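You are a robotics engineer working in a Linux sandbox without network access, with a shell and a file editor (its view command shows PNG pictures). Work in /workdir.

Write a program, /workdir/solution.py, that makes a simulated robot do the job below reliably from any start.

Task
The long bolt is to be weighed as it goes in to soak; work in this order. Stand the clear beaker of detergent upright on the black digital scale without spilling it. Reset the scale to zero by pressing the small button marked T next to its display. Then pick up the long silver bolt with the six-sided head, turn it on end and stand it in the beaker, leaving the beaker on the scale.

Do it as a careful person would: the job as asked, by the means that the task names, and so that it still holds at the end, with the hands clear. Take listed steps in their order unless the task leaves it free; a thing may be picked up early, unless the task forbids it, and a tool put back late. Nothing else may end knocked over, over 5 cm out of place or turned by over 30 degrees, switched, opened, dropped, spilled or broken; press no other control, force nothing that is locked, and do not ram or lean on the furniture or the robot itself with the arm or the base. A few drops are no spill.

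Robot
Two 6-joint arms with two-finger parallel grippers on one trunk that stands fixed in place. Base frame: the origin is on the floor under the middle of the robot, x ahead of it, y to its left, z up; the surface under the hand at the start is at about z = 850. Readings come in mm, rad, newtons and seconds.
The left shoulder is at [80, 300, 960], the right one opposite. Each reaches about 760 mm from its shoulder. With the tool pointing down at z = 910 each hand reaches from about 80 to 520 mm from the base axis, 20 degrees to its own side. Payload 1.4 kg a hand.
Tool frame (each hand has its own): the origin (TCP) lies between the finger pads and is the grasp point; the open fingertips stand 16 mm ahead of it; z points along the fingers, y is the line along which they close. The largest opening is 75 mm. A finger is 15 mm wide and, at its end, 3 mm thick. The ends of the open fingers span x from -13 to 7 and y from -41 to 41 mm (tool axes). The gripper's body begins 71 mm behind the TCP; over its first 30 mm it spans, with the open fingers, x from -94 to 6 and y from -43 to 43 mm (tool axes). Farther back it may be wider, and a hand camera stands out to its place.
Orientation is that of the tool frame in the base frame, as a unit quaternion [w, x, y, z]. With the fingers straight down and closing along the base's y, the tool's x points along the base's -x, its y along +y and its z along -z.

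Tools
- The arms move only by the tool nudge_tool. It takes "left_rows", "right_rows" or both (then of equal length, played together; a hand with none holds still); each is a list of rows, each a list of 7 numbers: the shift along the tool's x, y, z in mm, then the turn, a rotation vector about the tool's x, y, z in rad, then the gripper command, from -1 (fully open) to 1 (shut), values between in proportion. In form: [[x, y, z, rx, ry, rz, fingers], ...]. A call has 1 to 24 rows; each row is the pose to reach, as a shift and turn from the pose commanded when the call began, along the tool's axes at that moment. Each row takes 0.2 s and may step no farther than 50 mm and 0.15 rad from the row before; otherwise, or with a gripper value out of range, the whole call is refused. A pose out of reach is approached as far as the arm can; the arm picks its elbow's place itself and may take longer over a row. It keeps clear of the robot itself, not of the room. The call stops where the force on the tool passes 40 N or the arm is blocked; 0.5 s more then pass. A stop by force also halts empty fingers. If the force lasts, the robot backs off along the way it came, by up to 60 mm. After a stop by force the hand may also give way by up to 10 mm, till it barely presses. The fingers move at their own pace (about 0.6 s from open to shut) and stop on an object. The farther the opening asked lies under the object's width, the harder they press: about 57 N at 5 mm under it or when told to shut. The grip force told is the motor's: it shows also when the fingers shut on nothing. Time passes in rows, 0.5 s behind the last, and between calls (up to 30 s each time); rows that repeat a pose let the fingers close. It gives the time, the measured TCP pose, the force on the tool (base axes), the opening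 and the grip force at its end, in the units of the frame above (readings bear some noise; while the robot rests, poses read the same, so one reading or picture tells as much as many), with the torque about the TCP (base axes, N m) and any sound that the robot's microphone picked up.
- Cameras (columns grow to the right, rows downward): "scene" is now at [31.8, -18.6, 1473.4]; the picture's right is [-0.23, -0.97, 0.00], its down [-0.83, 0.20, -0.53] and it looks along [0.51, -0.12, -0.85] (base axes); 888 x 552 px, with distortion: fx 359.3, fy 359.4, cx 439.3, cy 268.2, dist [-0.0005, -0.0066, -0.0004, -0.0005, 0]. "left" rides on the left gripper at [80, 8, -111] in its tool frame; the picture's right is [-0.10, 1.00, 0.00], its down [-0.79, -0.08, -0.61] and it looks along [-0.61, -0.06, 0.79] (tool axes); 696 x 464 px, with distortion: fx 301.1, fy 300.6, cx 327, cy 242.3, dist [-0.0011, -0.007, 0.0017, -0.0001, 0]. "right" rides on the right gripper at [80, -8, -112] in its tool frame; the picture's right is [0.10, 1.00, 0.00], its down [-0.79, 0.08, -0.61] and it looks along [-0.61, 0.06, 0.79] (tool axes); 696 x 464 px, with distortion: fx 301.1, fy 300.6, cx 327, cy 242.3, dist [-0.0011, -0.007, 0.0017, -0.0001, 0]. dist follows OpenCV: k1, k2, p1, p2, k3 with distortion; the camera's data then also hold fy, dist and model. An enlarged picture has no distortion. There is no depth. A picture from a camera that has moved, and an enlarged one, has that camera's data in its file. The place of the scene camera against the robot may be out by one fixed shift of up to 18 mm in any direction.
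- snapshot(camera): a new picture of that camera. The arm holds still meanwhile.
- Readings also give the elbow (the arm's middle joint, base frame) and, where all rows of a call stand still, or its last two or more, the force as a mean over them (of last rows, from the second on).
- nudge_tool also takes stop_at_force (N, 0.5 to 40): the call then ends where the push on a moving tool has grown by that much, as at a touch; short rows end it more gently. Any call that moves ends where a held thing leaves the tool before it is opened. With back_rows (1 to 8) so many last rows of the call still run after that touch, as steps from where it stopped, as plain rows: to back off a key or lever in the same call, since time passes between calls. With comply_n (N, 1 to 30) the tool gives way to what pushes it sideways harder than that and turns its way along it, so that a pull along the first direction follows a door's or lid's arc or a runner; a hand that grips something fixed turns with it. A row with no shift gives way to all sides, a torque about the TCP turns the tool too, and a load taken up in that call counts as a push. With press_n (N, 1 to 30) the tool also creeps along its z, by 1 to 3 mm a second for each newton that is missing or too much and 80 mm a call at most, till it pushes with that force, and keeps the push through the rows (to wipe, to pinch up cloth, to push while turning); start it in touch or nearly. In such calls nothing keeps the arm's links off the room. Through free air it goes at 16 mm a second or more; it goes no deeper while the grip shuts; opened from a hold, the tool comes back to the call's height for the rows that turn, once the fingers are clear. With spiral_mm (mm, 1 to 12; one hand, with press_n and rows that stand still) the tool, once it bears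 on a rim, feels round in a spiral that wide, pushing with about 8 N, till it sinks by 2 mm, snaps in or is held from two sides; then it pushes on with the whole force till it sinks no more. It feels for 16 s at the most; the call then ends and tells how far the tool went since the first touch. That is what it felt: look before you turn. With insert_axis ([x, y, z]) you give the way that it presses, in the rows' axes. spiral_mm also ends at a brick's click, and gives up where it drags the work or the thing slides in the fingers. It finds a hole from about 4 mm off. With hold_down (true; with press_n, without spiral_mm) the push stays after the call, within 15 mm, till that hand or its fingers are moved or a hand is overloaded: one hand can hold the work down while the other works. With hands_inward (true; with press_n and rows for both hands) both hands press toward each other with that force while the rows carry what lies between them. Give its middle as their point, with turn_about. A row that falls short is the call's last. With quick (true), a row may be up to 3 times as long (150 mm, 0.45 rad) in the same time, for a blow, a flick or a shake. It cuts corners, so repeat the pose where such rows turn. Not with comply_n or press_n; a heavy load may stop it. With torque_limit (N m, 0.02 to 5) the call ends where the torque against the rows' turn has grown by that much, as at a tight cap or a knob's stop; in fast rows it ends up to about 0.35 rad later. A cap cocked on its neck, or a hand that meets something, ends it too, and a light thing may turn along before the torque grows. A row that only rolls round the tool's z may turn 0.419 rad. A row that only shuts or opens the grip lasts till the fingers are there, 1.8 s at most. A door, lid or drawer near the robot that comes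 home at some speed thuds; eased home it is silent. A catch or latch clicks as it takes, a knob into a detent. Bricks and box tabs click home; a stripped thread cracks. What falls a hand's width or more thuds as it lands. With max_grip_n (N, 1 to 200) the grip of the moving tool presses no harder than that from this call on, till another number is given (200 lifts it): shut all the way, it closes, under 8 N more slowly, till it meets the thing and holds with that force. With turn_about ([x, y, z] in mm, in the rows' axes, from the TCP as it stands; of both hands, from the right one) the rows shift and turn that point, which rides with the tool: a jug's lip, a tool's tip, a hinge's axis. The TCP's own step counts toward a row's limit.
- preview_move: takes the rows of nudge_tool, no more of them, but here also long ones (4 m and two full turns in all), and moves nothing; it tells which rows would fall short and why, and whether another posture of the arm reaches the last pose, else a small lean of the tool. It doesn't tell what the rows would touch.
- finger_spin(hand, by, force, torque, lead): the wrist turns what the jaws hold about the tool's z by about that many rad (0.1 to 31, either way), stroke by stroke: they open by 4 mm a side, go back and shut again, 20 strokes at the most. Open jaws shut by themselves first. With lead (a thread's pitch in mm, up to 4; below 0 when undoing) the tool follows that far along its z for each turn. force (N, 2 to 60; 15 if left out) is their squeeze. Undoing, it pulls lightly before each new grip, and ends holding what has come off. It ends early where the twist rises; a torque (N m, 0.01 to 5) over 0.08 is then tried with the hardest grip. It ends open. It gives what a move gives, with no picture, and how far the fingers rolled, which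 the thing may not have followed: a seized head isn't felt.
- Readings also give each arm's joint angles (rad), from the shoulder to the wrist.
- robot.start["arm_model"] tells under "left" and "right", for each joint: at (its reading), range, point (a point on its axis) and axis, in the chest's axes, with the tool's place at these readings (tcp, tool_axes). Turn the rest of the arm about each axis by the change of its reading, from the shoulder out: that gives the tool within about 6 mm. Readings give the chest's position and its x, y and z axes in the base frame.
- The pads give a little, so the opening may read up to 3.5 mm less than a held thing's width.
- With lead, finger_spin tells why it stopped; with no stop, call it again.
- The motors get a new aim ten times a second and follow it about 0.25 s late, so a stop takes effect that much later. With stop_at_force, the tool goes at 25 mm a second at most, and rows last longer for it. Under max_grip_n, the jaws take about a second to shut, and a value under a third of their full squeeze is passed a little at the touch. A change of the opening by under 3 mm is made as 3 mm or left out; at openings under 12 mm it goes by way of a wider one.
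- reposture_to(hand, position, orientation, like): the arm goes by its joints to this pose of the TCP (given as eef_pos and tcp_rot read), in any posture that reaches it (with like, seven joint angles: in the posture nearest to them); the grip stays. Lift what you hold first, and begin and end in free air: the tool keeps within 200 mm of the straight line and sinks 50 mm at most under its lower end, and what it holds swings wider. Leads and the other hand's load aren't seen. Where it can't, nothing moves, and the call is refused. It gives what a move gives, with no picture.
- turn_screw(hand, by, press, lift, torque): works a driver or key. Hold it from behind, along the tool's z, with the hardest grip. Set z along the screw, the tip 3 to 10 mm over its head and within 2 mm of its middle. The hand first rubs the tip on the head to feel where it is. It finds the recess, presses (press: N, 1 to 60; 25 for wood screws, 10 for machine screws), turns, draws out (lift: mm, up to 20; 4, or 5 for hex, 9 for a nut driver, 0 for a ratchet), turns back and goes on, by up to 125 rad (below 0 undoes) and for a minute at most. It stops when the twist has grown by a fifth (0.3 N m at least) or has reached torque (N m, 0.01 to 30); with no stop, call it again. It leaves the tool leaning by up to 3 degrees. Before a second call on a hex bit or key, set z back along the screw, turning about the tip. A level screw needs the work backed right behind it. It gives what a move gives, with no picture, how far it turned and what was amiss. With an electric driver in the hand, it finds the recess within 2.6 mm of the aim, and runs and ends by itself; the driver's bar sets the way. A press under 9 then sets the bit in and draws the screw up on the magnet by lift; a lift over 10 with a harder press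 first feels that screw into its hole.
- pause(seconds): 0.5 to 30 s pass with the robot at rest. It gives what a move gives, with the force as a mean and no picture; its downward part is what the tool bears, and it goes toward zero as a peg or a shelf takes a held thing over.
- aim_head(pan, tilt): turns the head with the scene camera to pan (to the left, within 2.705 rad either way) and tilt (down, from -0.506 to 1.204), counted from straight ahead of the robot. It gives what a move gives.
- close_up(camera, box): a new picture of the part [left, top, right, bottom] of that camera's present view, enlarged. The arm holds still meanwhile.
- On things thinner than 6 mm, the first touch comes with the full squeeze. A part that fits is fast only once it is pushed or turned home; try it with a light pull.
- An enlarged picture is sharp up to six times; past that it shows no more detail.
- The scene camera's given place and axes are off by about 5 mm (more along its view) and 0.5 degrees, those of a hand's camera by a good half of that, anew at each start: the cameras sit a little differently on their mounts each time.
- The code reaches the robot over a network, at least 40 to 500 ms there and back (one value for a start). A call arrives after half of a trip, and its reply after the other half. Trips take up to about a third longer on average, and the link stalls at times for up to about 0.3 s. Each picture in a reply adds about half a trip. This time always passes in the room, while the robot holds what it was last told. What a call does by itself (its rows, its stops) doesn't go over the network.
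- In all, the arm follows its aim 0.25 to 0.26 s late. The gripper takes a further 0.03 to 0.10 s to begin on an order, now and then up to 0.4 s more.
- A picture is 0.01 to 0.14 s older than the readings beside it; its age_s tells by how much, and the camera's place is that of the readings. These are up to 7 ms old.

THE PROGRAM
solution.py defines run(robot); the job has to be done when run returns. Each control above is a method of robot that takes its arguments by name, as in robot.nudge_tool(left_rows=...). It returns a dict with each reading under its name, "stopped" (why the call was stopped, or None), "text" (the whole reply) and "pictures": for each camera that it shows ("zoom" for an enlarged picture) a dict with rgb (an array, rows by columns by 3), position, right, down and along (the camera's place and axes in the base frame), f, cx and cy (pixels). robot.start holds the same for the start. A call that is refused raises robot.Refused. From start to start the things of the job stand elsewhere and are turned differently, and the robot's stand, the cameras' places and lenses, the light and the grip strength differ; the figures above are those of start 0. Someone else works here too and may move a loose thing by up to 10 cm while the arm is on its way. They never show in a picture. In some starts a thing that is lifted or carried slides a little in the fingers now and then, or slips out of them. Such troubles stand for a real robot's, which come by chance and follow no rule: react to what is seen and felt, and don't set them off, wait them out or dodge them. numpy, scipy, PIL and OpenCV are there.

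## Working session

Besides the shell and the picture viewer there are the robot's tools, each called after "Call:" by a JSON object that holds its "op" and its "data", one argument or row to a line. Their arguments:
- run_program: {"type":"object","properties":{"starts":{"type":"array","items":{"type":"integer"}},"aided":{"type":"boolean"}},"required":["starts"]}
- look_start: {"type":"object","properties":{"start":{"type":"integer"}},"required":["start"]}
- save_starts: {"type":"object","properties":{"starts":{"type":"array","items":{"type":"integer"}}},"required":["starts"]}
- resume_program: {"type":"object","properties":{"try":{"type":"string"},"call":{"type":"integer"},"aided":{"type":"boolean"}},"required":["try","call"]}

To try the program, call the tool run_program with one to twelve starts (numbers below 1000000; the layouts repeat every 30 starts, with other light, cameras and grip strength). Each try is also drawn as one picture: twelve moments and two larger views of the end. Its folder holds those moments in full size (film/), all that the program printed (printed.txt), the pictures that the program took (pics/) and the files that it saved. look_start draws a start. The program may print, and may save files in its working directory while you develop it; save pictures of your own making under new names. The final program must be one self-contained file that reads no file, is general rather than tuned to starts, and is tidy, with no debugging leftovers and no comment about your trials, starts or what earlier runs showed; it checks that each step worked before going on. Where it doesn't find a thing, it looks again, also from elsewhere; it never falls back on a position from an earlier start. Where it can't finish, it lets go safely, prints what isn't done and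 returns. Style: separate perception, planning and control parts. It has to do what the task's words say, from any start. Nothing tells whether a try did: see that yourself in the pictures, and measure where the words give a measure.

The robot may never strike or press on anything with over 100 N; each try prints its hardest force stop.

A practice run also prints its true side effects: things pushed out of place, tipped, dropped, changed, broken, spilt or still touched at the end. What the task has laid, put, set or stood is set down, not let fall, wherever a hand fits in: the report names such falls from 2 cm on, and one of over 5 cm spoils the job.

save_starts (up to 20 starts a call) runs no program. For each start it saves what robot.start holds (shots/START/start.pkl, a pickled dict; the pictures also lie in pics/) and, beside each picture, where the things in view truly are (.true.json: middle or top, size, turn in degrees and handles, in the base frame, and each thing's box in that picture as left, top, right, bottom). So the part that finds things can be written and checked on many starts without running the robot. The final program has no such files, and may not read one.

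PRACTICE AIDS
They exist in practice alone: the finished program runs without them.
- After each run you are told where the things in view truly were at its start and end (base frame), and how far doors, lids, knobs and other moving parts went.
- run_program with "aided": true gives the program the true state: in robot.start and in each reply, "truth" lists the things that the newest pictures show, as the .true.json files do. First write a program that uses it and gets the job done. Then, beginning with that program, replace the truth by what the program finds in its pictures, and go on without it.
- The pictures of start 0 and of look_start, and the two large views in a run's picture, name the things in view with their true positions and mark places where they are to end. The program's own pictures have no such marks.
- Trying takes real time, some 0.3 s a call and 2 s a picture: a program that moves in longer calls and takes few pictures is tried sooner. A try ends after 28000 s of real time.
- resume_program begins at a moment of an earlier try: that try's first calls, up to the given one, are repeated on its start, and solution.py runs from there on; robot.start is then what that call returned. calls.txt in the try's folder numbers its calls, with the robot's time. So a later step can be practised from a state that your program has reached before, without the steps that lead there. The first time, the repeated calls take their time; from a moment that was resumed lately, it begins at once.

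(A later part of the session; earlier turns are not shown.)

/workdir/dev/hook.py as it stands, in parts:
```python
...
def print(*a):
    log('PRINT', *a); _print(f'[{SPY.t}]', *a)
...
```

```bash
cd /workdir && cat mk.sh; ls dev src; cat dev/sheet2.py; cat src/z*.py 2>/dev/null; cat dev/hook.py 2>/dev/null
```

```text
#!/bin/sh
cd /workdir
cat src/a_head.py src/b_percept.py src/c_kin.py src/d_plan.py src/e_arm.py src/f_job.py > solution.py
[ "$1" = final ] || cat dev/hook.py >> solution.py
python -c "import ast;ast.parse(open('solution.py').read())" && python -m pyflakes solution.py 2>/dev/null
dev:
base.py
ends.py
err.py
final_013.py
final_020.py
final_021.py
hook.py
jd.pkl
kin.py
lat.py
lat2.py
lg.sh
mont.py
sheet2.py
src_012
stat.py
t.py
t1.py
t2.py
t3.py
t4.py
t5.py
t6.py
t_bolt.py
t_btn.py
t_carry.py
t_cup.py
t_joint.py
t_joint2.py
t_lev.py
t_plan.py
t_plan2.py
t_scene.py
t_white.py
t_white2.py
t_white3.py
tab.py
tp.py
vv.py
x1.py
x2.py
x3.py

src:
a_head.py
b_percept.py
c_kin.py
d_plan.py
e_arm.py
f_job.py
import sys, os
from PIL import Image, ImageDraw
run, names = sys.argv[1], sys.argv[2:]
W, H, cols = 444, 290, 3
sheet = Image.new('RGB', (W * cols, H * ((len(names) + cols - 1) // cols)))
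for k, n in enumerate(names):
    im = Image.open(f'/workdir/runs/{run}/pics/{n}.png').convert('RGB'); im.thumbnail((W, H), Image.LANCZOS)
    ImageDraw.Draw(im).text((3, 3), n, fill='yellow'); sheet.paste(im, (W * (k % cols), H * (k // cols)))
sheet.save('/workdir/view/sheet.png')


# ---- development hooks
import pickle, time, traceback
np.set_printoptions(precision=1, suppress=True, linewidth=220)
LOG = []
def log(*a):
    LOG.append(' '.join(str(x) for x in a))
SHORT = {'cup of bath detergent': 'cup', 'long hex bolt': 'bolt', 'small digital scale': 'scale'}
class Spy:
    def __init__(self, robot):
        self._r = robot; self.start = robot.start; self.Refused = robot.Refused; self.truth = {}; self.n = 0; self.t = 0
        self._take(robot.start)
    def _take(self, r):
        for t in r.get('truth') or []:
            old = self.truth.get(t['name'])
            if t['name'] in SHORT and (old is None or old['centre'] != t['centre'] or old.get('tilt') != t.get('tilt')):
                log('      TRUTH', SHORT[t['name']], t['centre'], 'yaw', t.get('yaw'), 'tilt', t.get('tilt'), t.get('foot_top_z'))
            self.truth[t['name']] = t
        self.t = r.get('time', self.t)
    def __getattr__(self, name):
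        def call(**k):
            r = getattr(self._r, name)(**k); self.n += 1
            if name == 'nudge_tool':
                s = 'left' if 'left_rows' in k else 'right'
                extra = [l for l in r['text'].split('\n') if l.strip() and not l.startswith(('left', 'right', 'time', 'chest', 'head'))]
                a = ARMS[s]; w, x, y, z = r[s + '_tcp_rot']; p = a.kin.actual(Pose(np.array(r[s + '_eef_pos'], float), Rotation.from_quat([x, y, z, w]).as_matrix()))
                who = [f.name for f in traceback.extract_stack()[::-1][2:7] if f.name not in ('wrapped', 'work', 'run', '_run')][:3]
                log(f"   #{self.n} {r['time']} {s[0]} {len(k[s + '_rows'])}r", p.pos, f"p{np.degrees(np.arccos(-p.rot[2, 2])):.0f}", 'F', np.array(r[s + '_force']), 'w', r[s + '_width'], r[s + '_grip_force'], '<'.join(who), r['stopped'] or '', extra or '')
            self._take(r)
            return r
        return call
SPY = None; ARMS = {}
def _dump(kind, v, arm=None):
    tag = TAG[0] or [f.name for f in traceback.extract_stack()[::-1][2:6] if f.name not in ('attempt', '_search', 'wrapped', '<genexpr>')][0]
    d = dict(kind=kind, rgb=v.rgb.astype(np.uint8), pos=v.pose.pos, rot=v.pose.rot, focal=v.focal, centre=v.centre, dist=v.dist, truth=dict(SPY.truth), tag=tag,
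             arms={s: (a.pose.pos, a.pose.rot, a.width) for s, a in ARMS.items()})
    if arm: d.update(tcp=arm.pose.pos, tool=arm.pose.rot)
    log(f'   v{SPY.n:03d}', kind, tag)
    if DUMP: pickle.dump(d, open(f'v{SPY.n:03d}.pkl', 'wb'))
TAG = ['']; DUMP = True
_al, _hl, _ai = Arm.look, Head.look, Arm.__init__
def _alook(self, *a, **k):
    v = _al(self, *a, **k); _dump(self.side, v, self); return v
def _hlook(self, *a, **k):
    v = _hl(self, *a, **k); _dump('scene', v); return v
def _ainit(self, robot, side):
    _ai(self, robot, side); ARMS[side] = self
Arm.look, Head.look, Arm.__init__ = _alook, _hlook, _ainit
def _show(x):
    if isinstance(x, Scale): return f'Scale(btn {x.button} zero {x.zero})'
    if isinstance(x, Bolt): return f'Bolt(mid {x.middle} yaw {np.degrees(bearing(x.axis)):.0f} len {norm(x.tip - x.head):.0f} axis {x.axis * 100})'
    if isinstance(x, Pinch): return f'Pinch({x.side} at {x.along} s{x.sense} a{np.degrees(x.slant):.0f} b{np.degrees(x.cant):.0f})'
    if isinstance(x, Carry): return f'Carry({x.side} p{np.degrees(x.pitch):.0f} {x.depth:.0f} {x.width:.0f})'
    if isinstance(x, tuple): return '(' + ', '.join(map(_show, x)) + ')'
    if isinstance(x, np.ndarray) and x.shape == (3, 3): return f'rot{np.degrees(rotvec(x))}'
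    if isinstance(x, float): return f'{x:.2f}'
    return str(x)
def _watch(name):
    f = globals()[name]
    def wrapped(*a, **k):
        r = f(*a, **k); log(' =', name, _show(r)); return r
    globals()[name] = wrapped
for _n in ('find_mount_error', 'level_camera', 'find_scale', 'reads_zero', 'fit_beaker', 'fit_bolt', 'track_bolt', 'plan_carry', 'plan_press', 'plan_neck_pinch', 'plan_relay', 'find_held_bolt', 'bolt_in_beaker'):
    if _n in globals(): _watch(_n)
_print = print
def print(*a):
    log('PRINT', *a); _print(f'[{SPY.t}]', *a)
_run = run
def run(robot):
    global SPY
    SPY = Spy(robot)
    try:
        _run(SPY)
        _print('end', SPY.t, SPY.n)
    finally:
        for s, a in ARMS.items(): log(s, 'bend', np.degrees(a.kin.bend), 'trim', a.kin.trim, 'mount', a.mount_error)
        open('log.txt', 'w').write('\n'.join(LOG) + '\n')
```

```bash
cd /workdir && python dev/sheet2.py 021_start312 037_zoom 045_zoom 050_zoom 053_zoom 062_zoom 073_zoom 074_zoom 078_zoom 082_zoom; python - <<'E'
from PIL import Image
a=[Image.open(f'/workdir/runs/021_start312/film/{n}.png').convert('RGB') for n in ('03_64s','04_84s','05_97s')]
print(a[0].size)
W,H=a[0].size
s=Image.new('RGB',(W,H*2))
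s.paste(a[0],(0,0)); s.paste(a[1],(0,H)); s.save('/workdir/view/f312.png')
E
```

```text
(640, 400)
```

View /workdir/view/sheet.png

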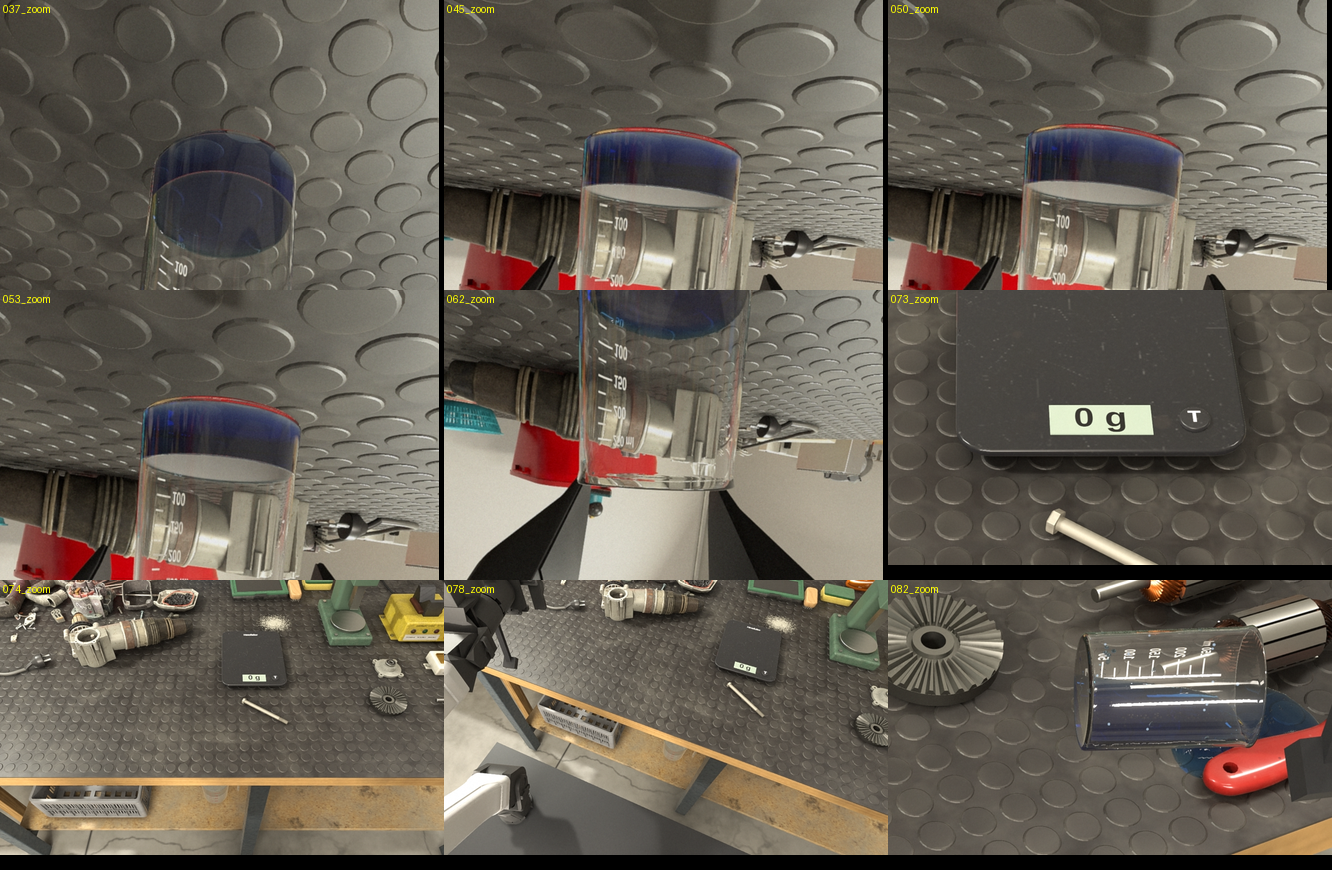

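View /workdir/view/f312.png

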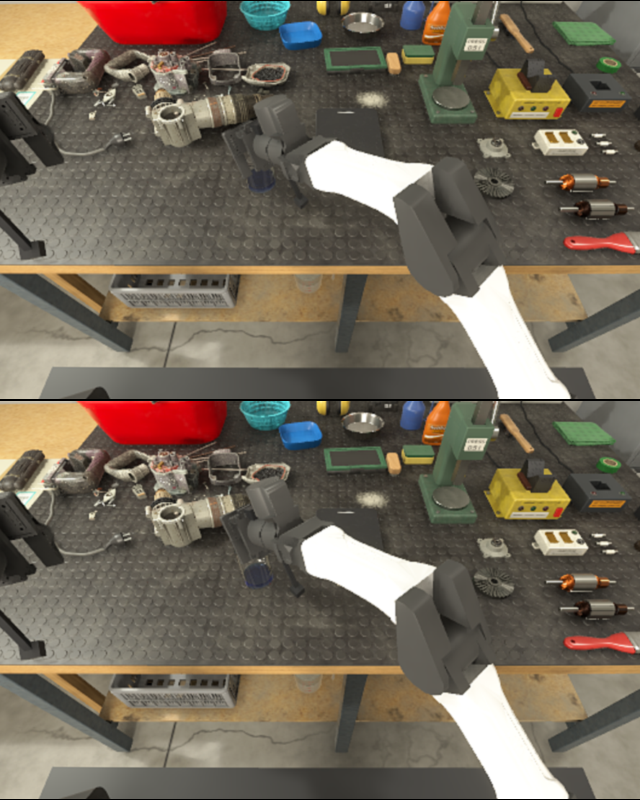

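```bash
cd /workdir && ./mk.sh; tail -5 solution.py; cat dev/lg.sh
```

```text
        _run(SPY)
        _print('end', SPY.t, SPY.n)
    finally:
        for s, a in ARMS.items(): log(s, 'bend', np.degrees(a.kin.bend), 'trim', a.kin.trim, 'mount', a.mount_error)
        open('log.txt', 'w').write('\n'.join(LOG) + '\n')
#!/bin/sh
# usage: lg.sh run from to
awk -v a=$2 -v b=$3 '{ if (match($0,/^   [#v][0-9]+/)) n=substr($0,5,RLENGTH-4)+0; if (n>=a && n<=b) print }' /workdir/runs/$1/log.txt | grep -v "<park" | sed 's/ F \[[^]]*\]//; s/shift<feel/feel/; s/<move_b[a-z]*//; s/settle<move/settle/' | awk '/TRUTH/{printf "%s", " |T" substr($0,12); next} /^ =/{printf "%s",$0; next} {printf "\n%s",$0}' | sed 's/  */ /g; s/yaw/y/g'; echo
```

Call:
{"op": "run_program", "data": {
  "starts": [312,326,306],
  "aided": true
}}

```text
start 312: the program ran to its end; ended at 256 s after 179 calls; force stops 0; side effects: none; picture: runs/022_start312/film.png
truly, at the start (base frame, mm): cup of bath detergent middle [563.0, 130.0, 897.0], turned 94.0 degrees; small digital scale pan top [728.0, -80.0, 868.0], turned -90.0 degrees; small digital scale tare button middle [624.0, -135.0, 869.0], slid to -0.0 (shut 0.0, open 2.0); long hex bolt middle [524.0, -101.0, 856.0], turned -123.0 degrees; face gear middle [555.0, -410.0, 857.0], turned -90.0 degrees; scorched armature middle [470.0, -600.0, 871.0], turned -90.0 degrees; crank gear in the case middle [714.0, 356.0, 917.0], turned to -0.0 degrees (shut 0.0, open 360.0); grease brush middle [395.0, -620.0, 858.0], turned -90.0 degrees; new armature middle [545.0, -600.0, 871.0], turned -90.0 degrees; hammer gear case middle [770.0, 256.0, 894.0], turned -67.0 degrees; hammer plug middle [687.0, 516.0, 866.0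], turned -60.0 degrees; small digital scale middle [710.0, -80.0, 859.0], turned -90.0 degrees; hammer armature middle [796.0, 409.0, 893.0], turned to -0.0 degrees (shut 0.0, open 360.0); fuse test key middle [671.0, -656.0, 880.0], slid to -0.0 (shut 0.0, open 2.0)
truly, at the end (base frame, mm): cup of bath detergent middle [707.0, -84.0, 915.0], turned 72.0 degrees; small digital scale pan top [728.0, -80.0, 868.0], turned -90.0 degrees; small digital scale tare button middle [624.0, -135.0, 869.0], slid to -0.0 (shut 0.0, open 2.0); long hex bolt middle [701.0, -82.0, 927.0], turned 28.0 degrees; face gear middle [555.0, -410.0, 857.0], turned -90.0 degrees; scorched armature middle [470.0, -600.0, 871.0], turned -90.0 degrees; grease brush middle [395.0, -620.0, 858.0], turned -90.0 degrees; new armature middle [545.0, -600.0, 871.0], turned -90.0 degrees; crank gear in the case middle [714.0, 356.0, 917.0], turned to -0.0 degrees (shut 0.0, open 360.0); ball bearing started in its seat middle [675.0, -450.0, 872.0], slid to 0.0 (shut 0.0, open 6.0); motor end shield middle [675.0, -450.0, 860.0], turned -90.0 degrees; hammer plug middle [687.0, 516.0, 866.0], turned -60.0 degrees
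truly, parts that move: small digital scale tare button slides from 0 (shut) to 2 (open) mm: -0 at the start, -0 to 0.7 on the way, -0 at the end; crank gear in the case turns from 0 (shut) to 360 (open) degrees: -0 at the start, -0 to -0 on the way, -0 at the end; hammer armature turns from 0 (shut) to 360 (open) degrees: -0 at the start, -0 to -0 on the way, -0 at the end; fuse test key slides from 0 (shut) to 2 (open) mm: -0 at the start, -0 to -0 on the way, -0 at the end; press ram slides from 0 (shut) to 32 (open) mm: 0 at the start, 0 to 0 on the way, 0 at the end; ball bearing started in its seat slides from 0 (shut) to 6 (open) mm: 0 at the start, 0 to 0 on the way, 0 at the end; bit case lid turns from 0 (shut) to 170 (open) degrees: -0 at the start, -0 to -0 on the way, -0 at the end; press lever turns from 0 (shut) to 140 (open) degrees: -0 at the start, -0 to -0 on the way, -0 at the end
end 253.4 179

start 326: the program ran to its end; ended at 178 s after 154 calls; force stops 0; side effects: none; picture: runs/022_start326/film.png
truly, at the start (base frame, mm): cup of bath detergent middle [468.0, 228.0, 897.0], turned -163.0 degrees; small digital scale pan top [678.0, -30.0, 868.0], turned -90.0 degrees; small digital scale tare button middle [574.0, -85.0, 869.0], slid to -0.0 (shut 0.0, open 2.0); long hex bolt middle [445.0, -108.0, 856.0], turned 153.0 degrees; face gear middle [505.0, -360.0, 857.0], turned -90.0 degrees; ball bearing started in its seat middle [625.0, -400.0, 872.0], slid to 0.0 (shut 0.0, open 6.0); scorched armature middle [420.0, -550.0, 871.0], turned -90.0 degrees; motor end shield middle [625.0, -400.0, 860.0], turned -90.0 degrees; new armature middle [495.0, -550.0, 871.0], turned -90.0 degrees; grease brush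 middle [345.0, -570.0, 858.0], turned -90.0 degrees; crank gear in the case middle [664.0, 406.0, 917.0], turned to -0.0 degrees (shut 0.0, open 360.0); small digital scale middle [660.0, -30.0, 859.0], turned -90.0 degrees; fuse test key middle [621.0, -606.0, 880.0], slid to -0.0 (shut 0.0, open 2.0); hammer gear case middle [720.0, 306.0, 894.0], turned -67.0 degrees; hammer plug middle [637.0, 566.0, 866.0], turned -60.0 degrees; press ram middle [790.0, -320.0, 1042.0], slid to 0.0 (shut 0.0, open 32.0)
truly, at the end (base frame, mm): cup of bath detergent middle [685.0, -26.0, 915.0], turned -157.0 degrees; small digital scale pan top [678.0, -30.0, 868.0], turned -90.0 degrees; small digital scale tare button middle [574.0, -85.0, 869.0], slid to -0.0 (shut 0.0, open 2.0); long hex bolt middle [690.0, -26.0, 927.0], turned -152.0 degrees; scorched armature middle [420.0, -550.0, 871.0], turned -90.0 degrees; face gear middle [505.0, -360.0, 857.0], turned -90.0 degrees; new armature middle [495.0, -550.0, 871.0], turned -90.0 degrees; grease brush middle [345.0, -570.0, 858.0], turned -90.0 degrees; crank gear in the case middle [664.0, 406.0, 917.0], turned to -0.0 degrees (shut 0.0, open 360.0); ball bearing started in its seat middle [625.0, -400.0, 872.0], slid to 0.0 (shut 0.0, open 6.0); motor end shield middle [625.0, -400.0, 860.0], turned -90.0 degrees; fuse test key middle [621.0, -606.0, 880.0], slid to -0.0 (shut 0.0, open 2.0); hammer plug middle [637.0, 566.0, 866.0], turned -60.0 degrees; hammer gear case middle [720.0, 306.0, 894.0], turned -67.0 degrees; press ram middle [790.0, -320.0, 1042.0], slid to 0.0 (shut 0.0, open 32.0); hammer armature middle [746.0, 459.0, 893.0], turned to -0.0 degrees (shut 0.0, open 360.0)
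truly, parts that move: small digital scale tare button slides from 0 (shut) to 2 (open) mm: -0 at the start, -0 to 1 on the way, -0 at the end; ball bearing started in its seat slides from 0 (shut) to 6 (open) mm: 0 at the start, 0 to 0 on the way, 0 at the end; crank gear in the case turns from 0 (shut) to 360 (open) degrees: -0 at the start, -0 to -0 on the way, -0 at the end; fuse test key slides from 0 (shut) to 2 (open) mm: -0 at the start, -0 to -0 on the way, -0 at the end; press ram slides from 0 (shut) to 32 (open) mm: 0 at the start, 0 to 0 on the way, 0 at the end; armature tester switch turns from -9 (shut) to 9 (open) degrees: -9 at the start, -9 to -9 on the way, -9 at the end; hammer armature turns from 0 (shut) to 360 (open) degrees: -0 at the start, -0 to -0 on the way, -0 at the end; press lever turns from 0 (shut) to 140 (open) degrees: -0 at the start, -0 to -0 on the way, -0 at the end
[123.0] Looking again: the bolt has been moved.
end 177.6 154

start 306: the program ran to its end; ended at 219 s after 173 calls; force stops 0; side effects: none; picture: runs/022_start306/film.png
truly, at the start (base frame, mm): cup of bath detergent middle [414.0, 158.0, 897.0], turned 79.0 degrees; small digital scale pan top [678.0, 20.0, 868.0], turned -90.0 degrees; small digital scale tare button middle [574.0, -35.0, 869.0], slid to -0.0 (shut 0.0, open 2.0); long hex bolt middle [468.0, -81.0, 856.0], turned 105.0 degrees; face gear middle [505.0, -310.0, 857.0], turned -90.0 degrees; scorched armature middle [420.0, -500.0, 871.0], turned -90.0 degrees; new armature middle [495.0, -500.0, 871.0], turned -90.0 degrees; ball bearing started in its seat middle [625.0, -350.0, 872.0], slid to 0.0 (shut 0.0, open 6.0); motor end shield middle [625.0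, -350.0, 860.0], turned -90.0 degrees; grease brush middle [345.0, -520.0, 858.0], turned -90.0 degrees; crank gear in the case middle [664.0, 456.0, 917.0], turned to -0.0 degrees (shut 0.0, open 360.0); hammer gear case middle [720.0, 356.0, 894.0], turned -67.0 degrees; fuse test key middle [621.0, -556.0, 880.0], slid to -0.0 (shut 0.0, open 2.0); small digital scale middle [660.0, 20.0, 859.0], turned -90.0 degrees; hammer plug middle [637.0, 616.0, 866.0], turned -60.0 degrees; hammer armature middle [746.0, 509.0, 893.0], turned to -0.0 degrees (shut 0.0, open 360.0)
truly, at the end (base frame, mm): cup of bath detergent middle [672.0, 10.0, 915.0], turned 86.0 degrees; small digital scale pan top [678.0, 20.0, 868.0], turned -90.0 degrees; small digital scale tare button middle [574.0, -35.0, 869.0], slid to -0.0 (shut 0.0, open 2.0); long hex bolt middle [663.0, 13.0, 927.0], turned 42.0 degrees; scorched armature middle [420.0, -500.0, 871.0], turned -90.0 degrees; new armature middle [495.0, -500.0, 871.0], turned -90.0 degrees; grease brush middle [345.0, -520.0, 858.0], turned -90.0 degrees; face gear middle [505.0, -310.0, 857.0], turned -90.0 degrees; crank gear in the case middle [664.0, 456.0, 917.0], turned to -0.0 degrees (shut 0.0, open 360.0); ball bearing started in its seat middle [625.0, -350.0, 872.0], slid to 0.0 (shut 0.0, open 6.0); fuse test key middle [621.0, -556.0, 880.0], slid to -0.0 (shut 0.0, open 2.0); motor end shield middle [625.0, -350.0, 860.0], turned -90.0 degrees; hammer gear case middle [720.0, 356.0, 894.0], turned -67.0 degrees; hammer plug middle [637.0, 616.0, 866.0], turned -60.0 degrees; cartridge fuse middle [610.0, -639.0, 855.0], turned -90.0 degrees; press ram middle [790.0, -270.0, 1042.0], slid to 0.0 (shut 0.0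, open 32.0)
truly, parts that move: small digital scale tare button slides from 0 (shut) to 2 (open) mm: -0 at the start, -0 to 0.8 on the way, -0 at the end; ball bearing started in its seat slides from 0 (shut) to 6 (open) mm: 0 at the start, 0 to 0 on the way, 0 at the end; crank gear in the case turns from 0 (shut) to 360 (open) degrees: -0 at the start, -0 to -0 on the way, -0 at the end; fuse test key slides from 0 (shut) to 2 (open) mm: -0 at the start, -0 to -0 on the way, -0 at the end; hammer armature turns from 0 (shut) to 360 (open) degrees: -0 at the start, -0 to -0 on the way, -0 at the end; armature tester switch turns from -9 (shut) to 9 (open) degrees: -9 at the start, -9 to -9 on the way, -9 at the end; press ram slides from 0 (shut) to 32 (open) mm: 0 at the start, 0 to 0 on the way, 0 at the end; bit case lid turns from 0 (shut) to 170 (open) degrees: -0 at the start, -0 to -0 on the way, -0 at the end
[61.8] Looking again: the beaker has left the fingers.
end 217.6 173
```

```bash
cd /workdir && cat > solution.py <<'E'
import numpy as np
def run(robot):
    s = robot.start
    for k in ('time', 'right_eef_pos', 'right_tcp_rot', 'right_force', 'right_width', 'right_grip_force', 'stopped'):
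        print(k, s.get(k))
    print([l for l in s['text'].split('\n') if l.strip() and not l.startswith(('left', 'right', 'time', 'chest', 'head'))])
    r = robot.snapshot(camera='right')
    for t in r.get('truth') or []:
        if 'cup' in t['name']: print(t)
    r = robot.close_up(camera='scene', box=[250, 100, 500, 255])
    for t in r.get('truth') or []:
        if 'cup' in t['name']: print(t)
E
bash dev/lg.sh 022_start306 28 75
```

```text
 v028 left sight_beaker = fit_beaker [409.6 167.7 850.1]
 #29 42.0 l 6r [356. 186.7 920.4] p60 w 74.9 0.0 move<close_in_on_beaker 
 #30 42.9 l 1r [355.4 188. 915.3] p60 w 74.9 0.1 settle<close_in_on_beaker 
 v031 left sight_beaker = fit_beaker [410.5 170.1 852.1]
 #32 44.0 l 1r [355.8 189.3 915.1] p60 w 74.9 0.1 move<close_in_on_beaker 
 v033 left sight_beaker = fit_beaker [410.7 170.7 851.8]
 #34 45.2 l 1r [355. 190.3 915.4] p60 w 74.9 0.0 move<close_in_on_beaker 
 v035 left sight_beaker = fit_beaker [411. 171.3 851.5]
 #36 48.2 l 10r [407.6 172.4 915.6] p60 w 74.9 0.0 move |T cup [416.0, 157.0, 898.0] y 84.0 tilt 0 [850.0, 945.0]
 #37 49.1 l 1r [411.4 171.1 918.6] p60 w 74.9 0.1 settle |T cup [417.0, 156.0, 898.0] y 86.0 tilt 0 [850.0, 945.0]
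 #38 50.4 l 2r [411.5 170.6 919.1] p60 w 71.0 20.4 grip |T cup [417.0, 157.0, 898.0] y 86.0 tilt 1 [850.0, 946.0]
 #39 52.3 l 6r [407. 173.7 945.3] p57 w 71.0 20.9 move<carry_beaker |T cup [412.0, 162.0, 924.0] y 87.0 tilt 3 [874.0, 973.0]
 #40 53.8 l 4r [409.6 171.3 956.7] p59 w 71.0 20.6 settle<carry_beaker |T cup [415.0, 160.0, 935.0] y 87.0 tilt 1 [887.0, 983.0]
 v041 left sight_beaker = fit_beaker [408.6 172.9 890.3]
 #42 56.6 l 9r [462.2 144.3 979.4] p63 w 43.6 0.0 move<carry_beaker stopped in row 7 (left hand): the held thing left the tool; the commanded pose is now the measured one ['stopped in row 7 (left hand): the held thing left the tool; the commanded pose is now the measured one'] |T cup [465.0, 131.0, 897.0] y 89.0 tilt 0 [850.0, 945.0]
 #43 58.2 l 4r [464.7 143.9 960.3] p60 w 11.6 0.1 move<carry_beaker 
 #44 59.7 l 2r [464.4 143.3 960.1] p60 w 74.6 0.0 grip 
 #45 61.8 l 7r [405.7 166.8 973.2] p60 w 74.6 0.1 shift 
PRINT Looking again: the beaker has left the fingers.
 v048 scene see_scale = find_scale Scale(btn [572.6 -30.2 871. ] zero None) = reads_zero True
 v049 scene overview
 v050 scene locate_beaker = fit_beaker [462.3 137.6 850. ] = plan_carry Carry(left p60 -5 0)
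 #51 70.1 l 12r [372.1 177.2 992.7] p41 w 74.6 0.1 travel<close_in_on_beaker 
 v052 left sight_beaker = fit_beaker [465.5 139.7 846.8]
 #53 72.5 l 6r [412.3 159.6 916.5] p60 w 74.6 0.0 move<close_in_on_beaker 
 #54 73.4 l 1r [411.1 160.1 911.8] p60 w 74.6 0.0 settle<close_in_on_beaker 
 v055 left sight_beaker = fit_beaker [466.2 141.6 850.1]
 #56 74.5 l 1r [411.5 162.1 911.5] p60 w 74.6 0.1 move<close_in_on_beaker 
 #57 75.4 l 1r [412.4 163.6 912.2] p60 w 74.6 0.1 settle<close_in_on_beaker 
 v058 left sight_beaker = fit_beaker [466.7 142.8 850.4]
 #59 78.4 l 10r [464.9 143.1 919.2] p60 w 74.6 0.0 move 
 #60 79.3 l 1r [465.6 143.9 913.7] p60 w 74.6 0.0 settle 
 #61 80.8 l 2r [466.1 143.7 913.8] p60 w 70.0 22.8 grip |T cup [465.0, 131.0, 898.0] y 90.0 tilt 0 [850.0, 945.0]
 #62 82.7 l 6r [460.4 145. 937.6] p57 w 70.0 22.7 move<carry_beaker |T cup [459.0, 134.0, 921.0] y 90.0 tilt 3 [871.0, 971.0]
 #63 84.2 l 4r [463.4 144.7 954.3] p59 w 70.0 23.0 settle<carry_beaker |T cup [462.0, 133.0, 937.0] y 89.0 tilt 1 [889.0, 985.0] |T cup [463.0, 133.0, 938.0] y 89.0 tilt 0 [890.0, 986.0]
 v064 left sight_beaker = fit_beaker [463.5 143.9 890.6]
 #65 86.9 l 9r [535.9 106.9 971.8] p62 w 70.0 23.1 move<carry_beaker |T cup [536.0, 96.0, 954.0] y 89.0 tilt 2 [904.0, 1003.0]
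 #66 88.4 l 4r [535.2 104.8 957. ] p60 w 70.0 22.7 settle<carry_beaker |T cup [535.0, 94.0, 939.0] y 89.0 tilt 0 [892.0, 987.0]
 v067 left sight_beaker = fit_beaker [535.9 103.9 891.3]
 #68 91.2 l 9r [603. 64.5 959.1] p60 w 70.0 21.9 move<carry_beaker |T cup [603.0, 53.0, 939.0] y 87.0 tilt 3 [889.0, 989.0]
 v069 left sight_beaker = fit_beaker [604.2 63.3 892.1]
 #70 94.0 l 9r [672.2 24.5 960. ] p60 w 70.0 22.4 move<carry_beaker |T cup [671.0, 12.0, 939.0] y 86.0 tilt 2 [889.0, 988.0]
 v071 left sight_beaker = fit_beaker [672.7 23.4 894.3]
 #72 95.2 l 1r [670.6 24.9 944.8] p59 w 70.0 21.8 settle<carry_beaker |T cup [669.0, 13.0, 923.0] y 86.0 tilt 1 [874.0, 971.0]
 #73 96.7 l 4r [669.1 25. 946.2] p59 w 70.0 21.6 settle<carry_beaker |T cup [667.0, 13.0, 924.0] y 86.0 tilt 2 [875.0, 973.0]
 #74 98.2 l 4r [669.5 25.4 956.2] p60 w 70.0 21.8 settle<carry_beaker |T cup [668.0, 12.0, 934.0] y 86.0 tilt 3 [884.0, 983.0]
 #75 99.0 l 1r [670.2 25.4 957. ] p60 w 70.0 22.2 feel<carry_beaker |T cup [669.0, 12.0, 934.0] y 86.0 tilt 3 [884.0, 984.0]
```

Call:
{"op": "resume_program", "data": {
  "try": "021_start312",
  "call": 47,
  "aided": true
}}

```text
start 312: the program ran to its end; ended at 69 s after 2 calls; force stops 0; side effects: detergent cup is still touched; picture: runs/023_start312/film.png
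truly, at the start (base frame, mm): cup of bath detergent middle [563.0, 130.0, 897.0], turned 94.0 degrees; small digital scale pan top [728.0, -80.0, 868.0], turned -90.0 degrees; small digital scale tare button middle [624.0, -135.0, 869.0], slid to -0.0 (shut 0.0, open 2.0); long hex bolt middle [524.0, -101.0, 856.0], turned -123.0 degrees; face gear middle [555.0, -410.0, 857.0], turned -90.0 degrees; scorched armature middle [470.0, -600.0, 871.0], turned -90.0 degrees; crank gear in the case middle [714.0, 356.0, 917.0], turned to -0.0 degrees (shut 0.0, open 360.0); grease brush middle [395.0, -620.0, 858.0], turned -90.0 degrees; new armature middle [545.0, -600.0, 871.0], turned -90.0 degrees; hammer gear case middle [770.0, 256.0, 894.0], turned -67.0 degrees; hammer plug middle [687.0, 516.0, 866.0], turned -60.0 degrees; small digital scale middle [710.0, -80.0, 859.0], turned -90.0 degrees; hammer armature middle [796.0, 409.0, 893.0], turned to -0.0 degrees (shut 0.0, open 360.0); fuse test key middle [671.0, -656.0, 880.0], slid to -0.0 (shut 0.0, open 2.0)
truly, at the end (base frame, mm): cup of bath detergent middle [564.0, 129.0, 898.0], turned 93.0 degrees; small digital scale pan top [728.0, -80.0, 868.0], turned -90.0 degrees; small digital scale tare button middle [624.0, -135.0, 869.0], slid to -0.0 (shut 0.0, open 2.0); long hex bolt middle [524.0, -101.0, 856.0], turned -123.0 degrees; hammer gear case middle [770.0, 256.0, 894.0], turned -67.0 degrees; crank gear in the case middle [714.0, 356.0, 917.0], turned to -0.0 degrees (shut 0.0, open 360.0); small digital scale middle [710.0, -80.0, 859.0], turned -90.0 degrees; shift lever middle [910.0, 160.0, 857.0], turned -90.0 degrees; hammer armature middle [796.0, 409.0, 893.0], turned to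 -0.0 degrees (shut 0.0, open 360.0); flange screw middle [892.0, 294.0, 856.0], turned 94.0 degrees; flange screw middle [917.0, 263.0, 856.0], turned 178.0 degrees; concrete chip middle [882.0, 360.0, 851.0], turned -90.0 degrees; concrete chip middle [899.0, 335.0, 851.0], turned -90.0 degrees; hammer plug middle [687.0, 516.0, 866.0], turned -60.0 degrees; gear cover middle [978.0, 154.0, 865.0], turned -90.0 degrees; flange screw middle [941.0, 336.0, 856.0], turned -150.0 degrees
truly, parts that move: small digital scale tare button slides from 0 (shut) to 2 (open) mm: -0 at the start, -0 to -0 on the way, -0 at the end; crank gear in the case turns from 0 (shut) to 360 (open) degrees: -0 at the start, -0 to -0 on the way, -0 at the end; hammer armature turns from 0 (shut) to 360 (open) degrees: -0 at the start, -0 to -0 on the way, -0 at the end; fuse test key slides from 0 (shut) to 2 (open) mm: -0 at the start, -0 to -0 on the way, -0 at the end; press ram slides from 0 (shut) to 32 (open) mm: 0 at the start, 0 to 0 on the way, 0 at the end
time 67.5
right_eef_pos [570.1, 138.7, 927.7]
right_tcp_rot [0.507, -0.32, 0.78, 0.178]
right_force [-6.5, -4.8, 0.3]
right_width 68.6
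right_grip_force 22.2
stopped None
[]
{'name': 'cup of bath detergent', 'centre': [564.0, 129.0, 898.0], 'size': [75.0, 71.0, 95.0], 'yaw': 93.0, 'tilt': 0, 'foot_top_z': [850.0, 945.0]}
{'name': 'cup of bath detergent', 'centre': [564.0, 129.0, 898.0], 'size': [75.0, 71.0, 95.0], 'yaw': 93.0, 'tilt': 0, 'foot_top_z': [850.0, 945.0]}
```

Call:
{"op": "resume_program", "data": {
  "try": "021_start312",
  "call": 50,
  "aided": true
}}

```text
start 312: the program ran to its end; ended at 74 s after 2 calls; force stops 0; side effects: detergent cup is still touched; picture: runs/024_start312/film.png
truly, at the start (base frame, mm): cup of bath detergent middle [563.0, 130.0, 897.0], turned 94.0 degrees; small digital scale pan top [728.0, -80.0, 868.0], turned -90.0 degrees; small digital scale tare button middle [624.0, -135.0, 869.0], slid to -0.0 (shut 0.0, open 2.0); long hex bolt middle [524.0, -101.0, 856.0], turned -123.0 degrees; face gear middle [555.0, -410.0, 857.0], turned -90.0 degrees; scorched armature middle [470.0, -600.0, 871.0], turned -90.0 degrees; crank gear in the case middle [714.0, 356.0, 917.0], turned to -0.0 degrees (shut 0.0, open 360.0); grease brush middle [395.0, -620.0, 858.0], turned -90.0 degrees; new armature middle [545.0, -600.0, 871.0], turned -90.0 degrees; hammer gear case middle [770.0, 256.0, 894.0], turned -67.0 degrees; hammer plug middle [687.0, 516.0, 866.0], turned -60.0 degrees; small digital scale middle [710.0, -80.0, 859.0], turned -90.0 degrees; hammer armature middle [796.0, 409.0, 893.0], turned to -0.0 degrees (shut 0.0, open 360.0); fuse test key middle [671.0, -656.0, 880.0], slid to -0.0 (shut 0.0, open 2.0)
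truly, at the end (base frame, mm): cup of bath detergent middle [566.0, 129.0, 930.0], turned 93.0 degrees; small digital scale pan top [728.0, -80.0, 868.0], turned -90.0 degrees; hammer gear case middle [770.0, 256.0, 894.0], turned -67.0 degrees; crank gear in the case middle [714.0, 356.0, 917.0], turned to -0.0 degrees (shut 0.0, open 360.0); small digital scale middle [710.0, -80.0, 859.0], turned -90.0 degrees; hammer armature middle [796.0, 409.0, 893.0], turned to -0.0 degrees (shut 0.0, open 360.0); flange screw middle [892.0, 294.0, 856.0], turned 94.0 degrees; flange screw middle [917.0, 263.0, 856.0], turned 178.0 degrees; concrete chip middle [882.0, 360.0, 851.0], turned -90.0 degrees; concrete chip middle [899.0, 335.0, 851.0], turned -90.0 degrees; hammer plug middle [687.0, 516.0, 866.0], turned -60.0 degrees; gear cover middle [978.0, 154.0, 865.0], turned -90.0 degrees; flange screw middle [941.0, 336.0, 856.0], turned -150.0 degrees
truly, parts that move: small digital scale tare button slides from 0 (shut) to 2 (open) mm: -0 at the start, -0 to -0 on the way, -0 at the end; crank gear in the case turns from 0 (shut) to 360 (open) degrees: -0 at the start, -0 to -0 on the way, -0 at the end; hammer armature turns from 0 (shut) to 360 (open) degrees: -0 at the start, -0 to -0 on the way, -0 at the end; fuse test key slides from 0 (shut) to 2 (open) mm: -0 at the start, -0 to -0 on the way, -0 at the end
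time 73.3
right_eef_pos [572.3, 138.5, 962.7]
right_tcp_rot [0.506, -0.32, 0.781, 0.175]
right_force [7.2, 7.0, -1.1]
right_width 68.6
right_grip_force 21.7
stopped None
[]
{'name': 'cup of bath detergent', 'centre': [566.0, 129.0, 930.0], 'size': [75.0, 71.0, 95.0], 'yaw': 93.0, 'tilt': 1, 'foot_top_z': [882.0, 978.0]}
{'name': 'cup of bath detergent', 'centre': [566.0, 129.0, 930.0], 'size': [75.0, 71.0, 95.0], 'yaw': 93.0, 'tilt': 1, 'foot_top_z': [882.0, 978.0]}
```

Call:
{"op": "resume_program", "data": {
  "try": "021_start312",
  "call": 53,
  "aided": true
}}

```text
start 312: the program ran to its end; ended at 79 s after 2 calls; force stops 0; side effects: detergent cup is still touched; picture: runs/025_start312/film.png
truly, at the start (base frame, mm): cup of bath detergent middle [563.0, 130.0, 897.0], turned 94.0 degrees; small digital scale pan top [728.0, -80.0, 868.0], turned -90.0 degrees; small digital scale tare button middle [624.0, -135.0, 869.0], slid to -0.0 (shut 0.0, open 2.0); long hex bolt middle [524.0, -101.0, 856.0], turned -123.0 degrees; face gear middle [555.0, -410.0, 857.0], turned -90.0 degrees; scorched armature middle [470.0, -600.0, 871.0], turned -90.0 degrees; crank gear in the case middle [714.0, 356.0, 917.0], turned to -0.0 degrees (shut 0.0, open 360.0); grease brush middle [395.0, -620.0, 858.0], turned -90.0 degrees; new armature middle [545.0, -600.0, 871.0], turned -90.0 degrees; hammer gear case middle [770.0, 256.0, 894.0], turned -67.0 degrees; hammer plug middle [687.0, 516.0, 866.0], turned -60.0 degrees; small digital scale middle [710.0, -80.0, 859.0], turned -90.0 degrees; hammer armature middle [796.0, 409.0, 893.0], turned to -0.0 degrees (shut 0.0, open 360.0); fuse test key middle [671.0, -656.0, 880.0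], slid to -0.0 (shut 0.0, open 2.0)
truly, at the end (base frame, mm): cup of bath detergent middle [613.0, 65.0, 936.0], turned 86.0 degrees; long hex bolt middle [524.0, -101.0, 856.0], turned -123.0 degrees; small digital scale middle [710.0, -80.0, 859.0], turned -90.0 degrees; hammer gear case middle [770.0, 256.0, 894.0], turned -67.0 degrees; crank gear in the case middle [714.0, 356.0, 917.0], turned to -0.0 degrees (shut 0.0, open 360.0); shift lever middle [910.0, 160.0, 857.0], turned -90.0 degrees; flange screw middle [892.0, 294.0, 856.0], turned 94.0 degrees; flange screw middle [917.0, 263.0, 856.0], turned 178.0 degrees; gear cover middle [978.0, 154.0, 865.0], turned -90.0 degrees; hammer armature middle [796.0, 409.0, 893.0], turned to -0.0 degrees (shut 0.0, open 360.0); concrete chip middle [899.0, 335.0, 851.0], turned -90.0 degrees; concrete chip middle [882.0, 360.0, 851.0], turned -90.0 degrees; hammer plug middle [687.0, 516.0, 866.0], turned -60.0 degrees; flange screw middle [941.0, 336.0, 856.0], turned -150.0 degrees
truly, parts that move: small digital scale tare button slides from 0 (shut) to 2 (open) mm: -0 at the start, -0 to -0 on the way, -0 at the end; crank gear in the case turns from 0 (shut) to 360 (open) degrees: -0 at the start, -0 to -0 on the way, -0 at the end; hammer armature turns from 0 (shut) to 360 (open) degrees: -0 at the start, -0 to -0 on the way, -0 at the end; fuse test key slides from 0 (shut) to 2 (open) mm: -0 at the start, -0 to -0 on the way, -0 at the end
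time 78.3
right_eef_pos [621.6, 71.7, 965.6]
right_tcp_rot [0.506, -0.27, 0.806, 0.148]
right_force [-12.1, -6.4, -2.4]
right_width 68.6
right_grip_force 21.7
stopped None
[]
{'name': 'cup of bath detergent', 'centre': [613.0, 65.0, 936.0], 'size': [75.0, 71.0, 95.0], 'yaw': 86.0, 'tilt': 2, 'foot_top_z': [888.0, 985.0]}
{'name': 'cup of bath detergent', 'centre': [613.0, 65.0, 936.0], 'size': [75.0, 71.0, 95.0], 'yaw': 86.0, 'tilt': 2, 'foot_top_z': [888.0, 985.0]}
```

View /workdir/runs/021_start306/film.png

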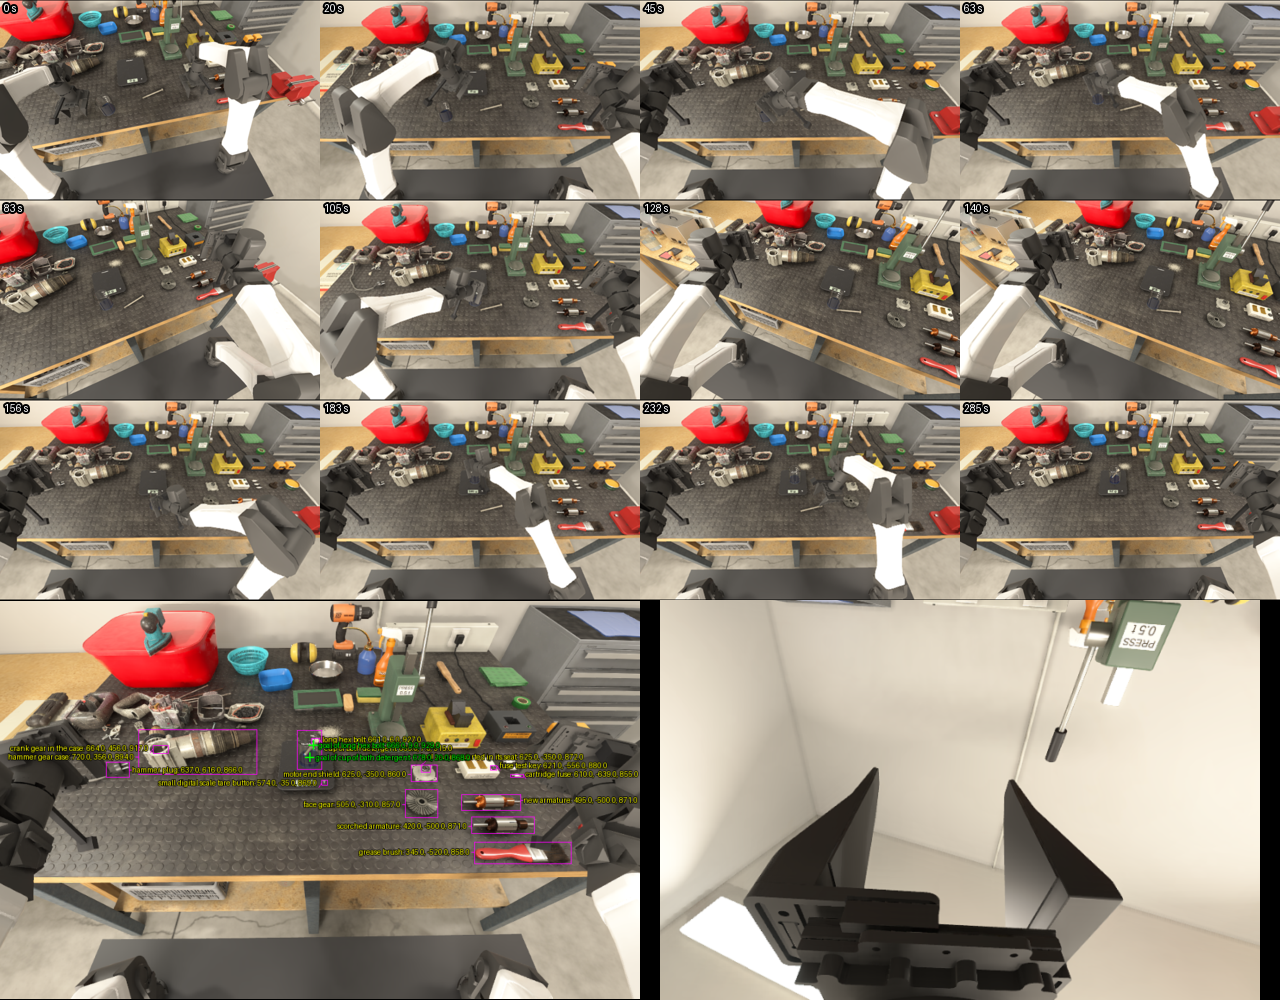

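```bash
cd /workdir && for r in 306 326; do echo == $r; python - <<E
import re
L=[l.split() for l in open('runs/021_start$r/calls.txt')]
prev=0;out=[]
for n,t,_,k in L[26:135]:
    out.append(f"{n}:{k[0]}{float(t)-prev:.1f}"); prev=float(t)
print(' '.join(out))
E
ls runs/021_start$r/pics | grep png | sed 's/.png//' | tr '\n' ' '; echo; done
```

```text
== 306
27:c38.4 28:c0.4 29:c0.4 30:n3.0 31:n2.5 32:c0.2 33:n2.1 34:n0.9 35:c0.2 36:n2.8 37:n1.5 38:n1.9 39:n1.9 40:c0.1 41:n2.6 42:n1.5 43:c0.2 44:n2.6 45:n1.5 46:n1.5 47:n0.9 48:c0.2 49:n2.6 50:n1.5 51:n2.1 52:n3.9 53:c0.2 54:c0.4 55:a1.8 56:s0.2 57:c0.3 58:c0.4 59:a2.1 60:s0.2 61:c0.2 62:a1.8 63:s0.1 64:c0.3 65:c0.3 66:n3.7 67:c0.2 68:n2.4 69:n0.9 70:c0.2 71:n1.0 72:c0.2 73:n2.8 74:n1.2 75:n1.9 76:n1.8 77:c0.1 78:n2.4 79:c0.2 80:n1.0 81:n0.9 82:n0.9 83:n0.9 84:n0.9 85:n0.9 86:n0.9 87:n0.8 88:n0.9 89:n0.9 90:n1.0 91:n0.8 92:n0.9 93:n0.9 94:n0.9 95:n1.3 96:n2.1 97:n3.7 98:c0.2 99:c0.4 100:a1.8 101:s0.2 102:c0.3 103:c0.3 104:a2.1 105:s0.2 106:c0.3 107:c0.3 108:c0.6 109:c0.4 110:a1.7 111:s0.2 112:c0.3 113:a1.5 114:s0.2 115:c0.3 116:c0.3 117:c0.3 118:c0.4 119:a1.8 120:s0.2 121:c0.3 122:c0.3 123:a2.2 124:s0.1 125:c0.3 126:c0.4 127:c0.6 128:c0.4 129:a1.6 130:s0.2 131:c0.3 132:a1.6 133:s0.2 134:c0.3 135:c0.3
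000_left 000_right 000_scene 010_scene 011_zoom 012_zoom 013_zoom 014_zoom 017_left 018_zoom 022_zoom 023_zoom 027_right 028_zoom 033_zoom 034_zoom 035_zoom 039_zoom 042_zoom 049_zoom 052_zoom 058_zoom 065_zoom 066_zoom 068_scene 069_zoom 070_zoom 072_scene 073_zoom 075_scene 076_zoom 077_zoom 079_zoom 083_zoom 085_zoom 091_zoom 094_zoom 116_zoom 117_zoom 119_scene 120_zoom 121_zoom 123_scene 124_zoom 125_zoom 126_zoom 127_zoom 129_scene 130_zoom 132_scene 133_zoom 134_zoom 135_zoom 136_zoom 138_scene 139_zoom 140_zoom 142_scene 143_zoom 144_zoom 145_zoom 146_zoom 148_scene 149_zoom 151_scene 152_zoom 153_zoom 155_zoom 159_zoom 164_zoom 168_zoom 170_zoom 173_zoom 188_zoom 189_zoom 190_zoom 195_zoom 200_zoom 215_zoom 217_zoom 218_zoom 219_zoom 220_zoom 221_zoom 225_right 228_right 243_zoom 266_zoom 267_zoom 268_zoom 269_zoom 
== 326
27:n37.7 28:c0.1 29:n2.2 30:c0.1 31:n0.9 32:n1.0 33:n0.8 34:c0.0 35:n2.7 36:n1.4 37:n0.8 38:n1.4 39:n1.8 40:n1.6 41:n1.4 42:n0.7 43:c0.1 44:n1.7 45:n1.9 46:n1.4 47:n2.0 48:n2.8 49:n2.8 50:c0.0 51:c0.3 52:c0.2 53:n3.1 54:c0.1 55:n2.2 56:n0.8 57:c0.1 58:n0.9 59:n0.8 60:n0.7 61:c0.1 62:n2.7 63:n0.8 64:n1.4 65:n1.8 66:n1.4 67:n0.8 68:c0.0 69:n3.9 70:n1.4 71:n2.0 72:n2.6 73:c0.1 74:c0.3 75:c0.2 76:n3.4 77:c0.1 78:n2.2 79:n0.8 80:c0.1 81:n2.7 82:n1.4 83:n1.8 84:n1.5 85:c0.1 86:n2.7 87:n1.6 88:c0.1 89:n2.6 90:c0.1 91:n2.6 92:c0.1 93:n0.9 94:n0.8 95:n0.7 96:n0.8 97:n0.9 98:n0.8 99:n0.8 100:n1.0 101:n2.0 102:n2.4 103:n2.4 104:n0.8 105:c0.1 106:c0.2 107:c0.2 108:n5.5 109:n3.6 110:n0.8 111:c0.1 112:n1.5 113:n0.8 114:n0.8 115:n0.8 116:c0.1 117:n0.9 118:n0.8 119:n0.8 120:n0.8 121:n0.8 122:n0.8 123:n0.8 124:n0.8 125:n1.7 126:n1.5 127:c0.1 128:n3.8 129:c0.1 130:c0.2 131:c0.2 132:c0.2 133:c1.0 134:n2.5 135:n2.2
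000_left 000_right 000_scene 010_scene 011_zoom 012_zoom 013_zoom 014_zoom 017_left 018_zoom 020_zoom 021_zoom 024_right 025_zoom 027_zoom 028_zoom 029_zoom 033_zoom 035_zoom 040_zoom 051_zoom 060_zoom 061_zoom 062_zoom 065_zoom 068_zoom 073_zoom 081_zoom 088_zoom 089_zoom 090_zoom 092_zoom 096_zoom 102_zoom 106_zoom 108_zoom 110_zoom 125_zoom 126_zoom 127_zoom 132_zoom 138_zoom 150_zoom 152_zoom 153_zoom 154_zoom 155_zoom 156_zoom 160_right 163_right 180_zoom 181_zoom 182_zoom 183_zoom 184_zoom 188_right 191_right 207_zoom 229_zoom 230_zoom 231_zoom 232_zoom 
```

```bash
cd /workdir && python dev/sheet2.py 021_start306 058_zoom 065_zoom 070_zoom 077_zoom 079_zoom 083_zoom 091_zoom 094_zoom 116_zoom 121_zoom 127_zoom 153_zoom
```

```text
(no output)
```

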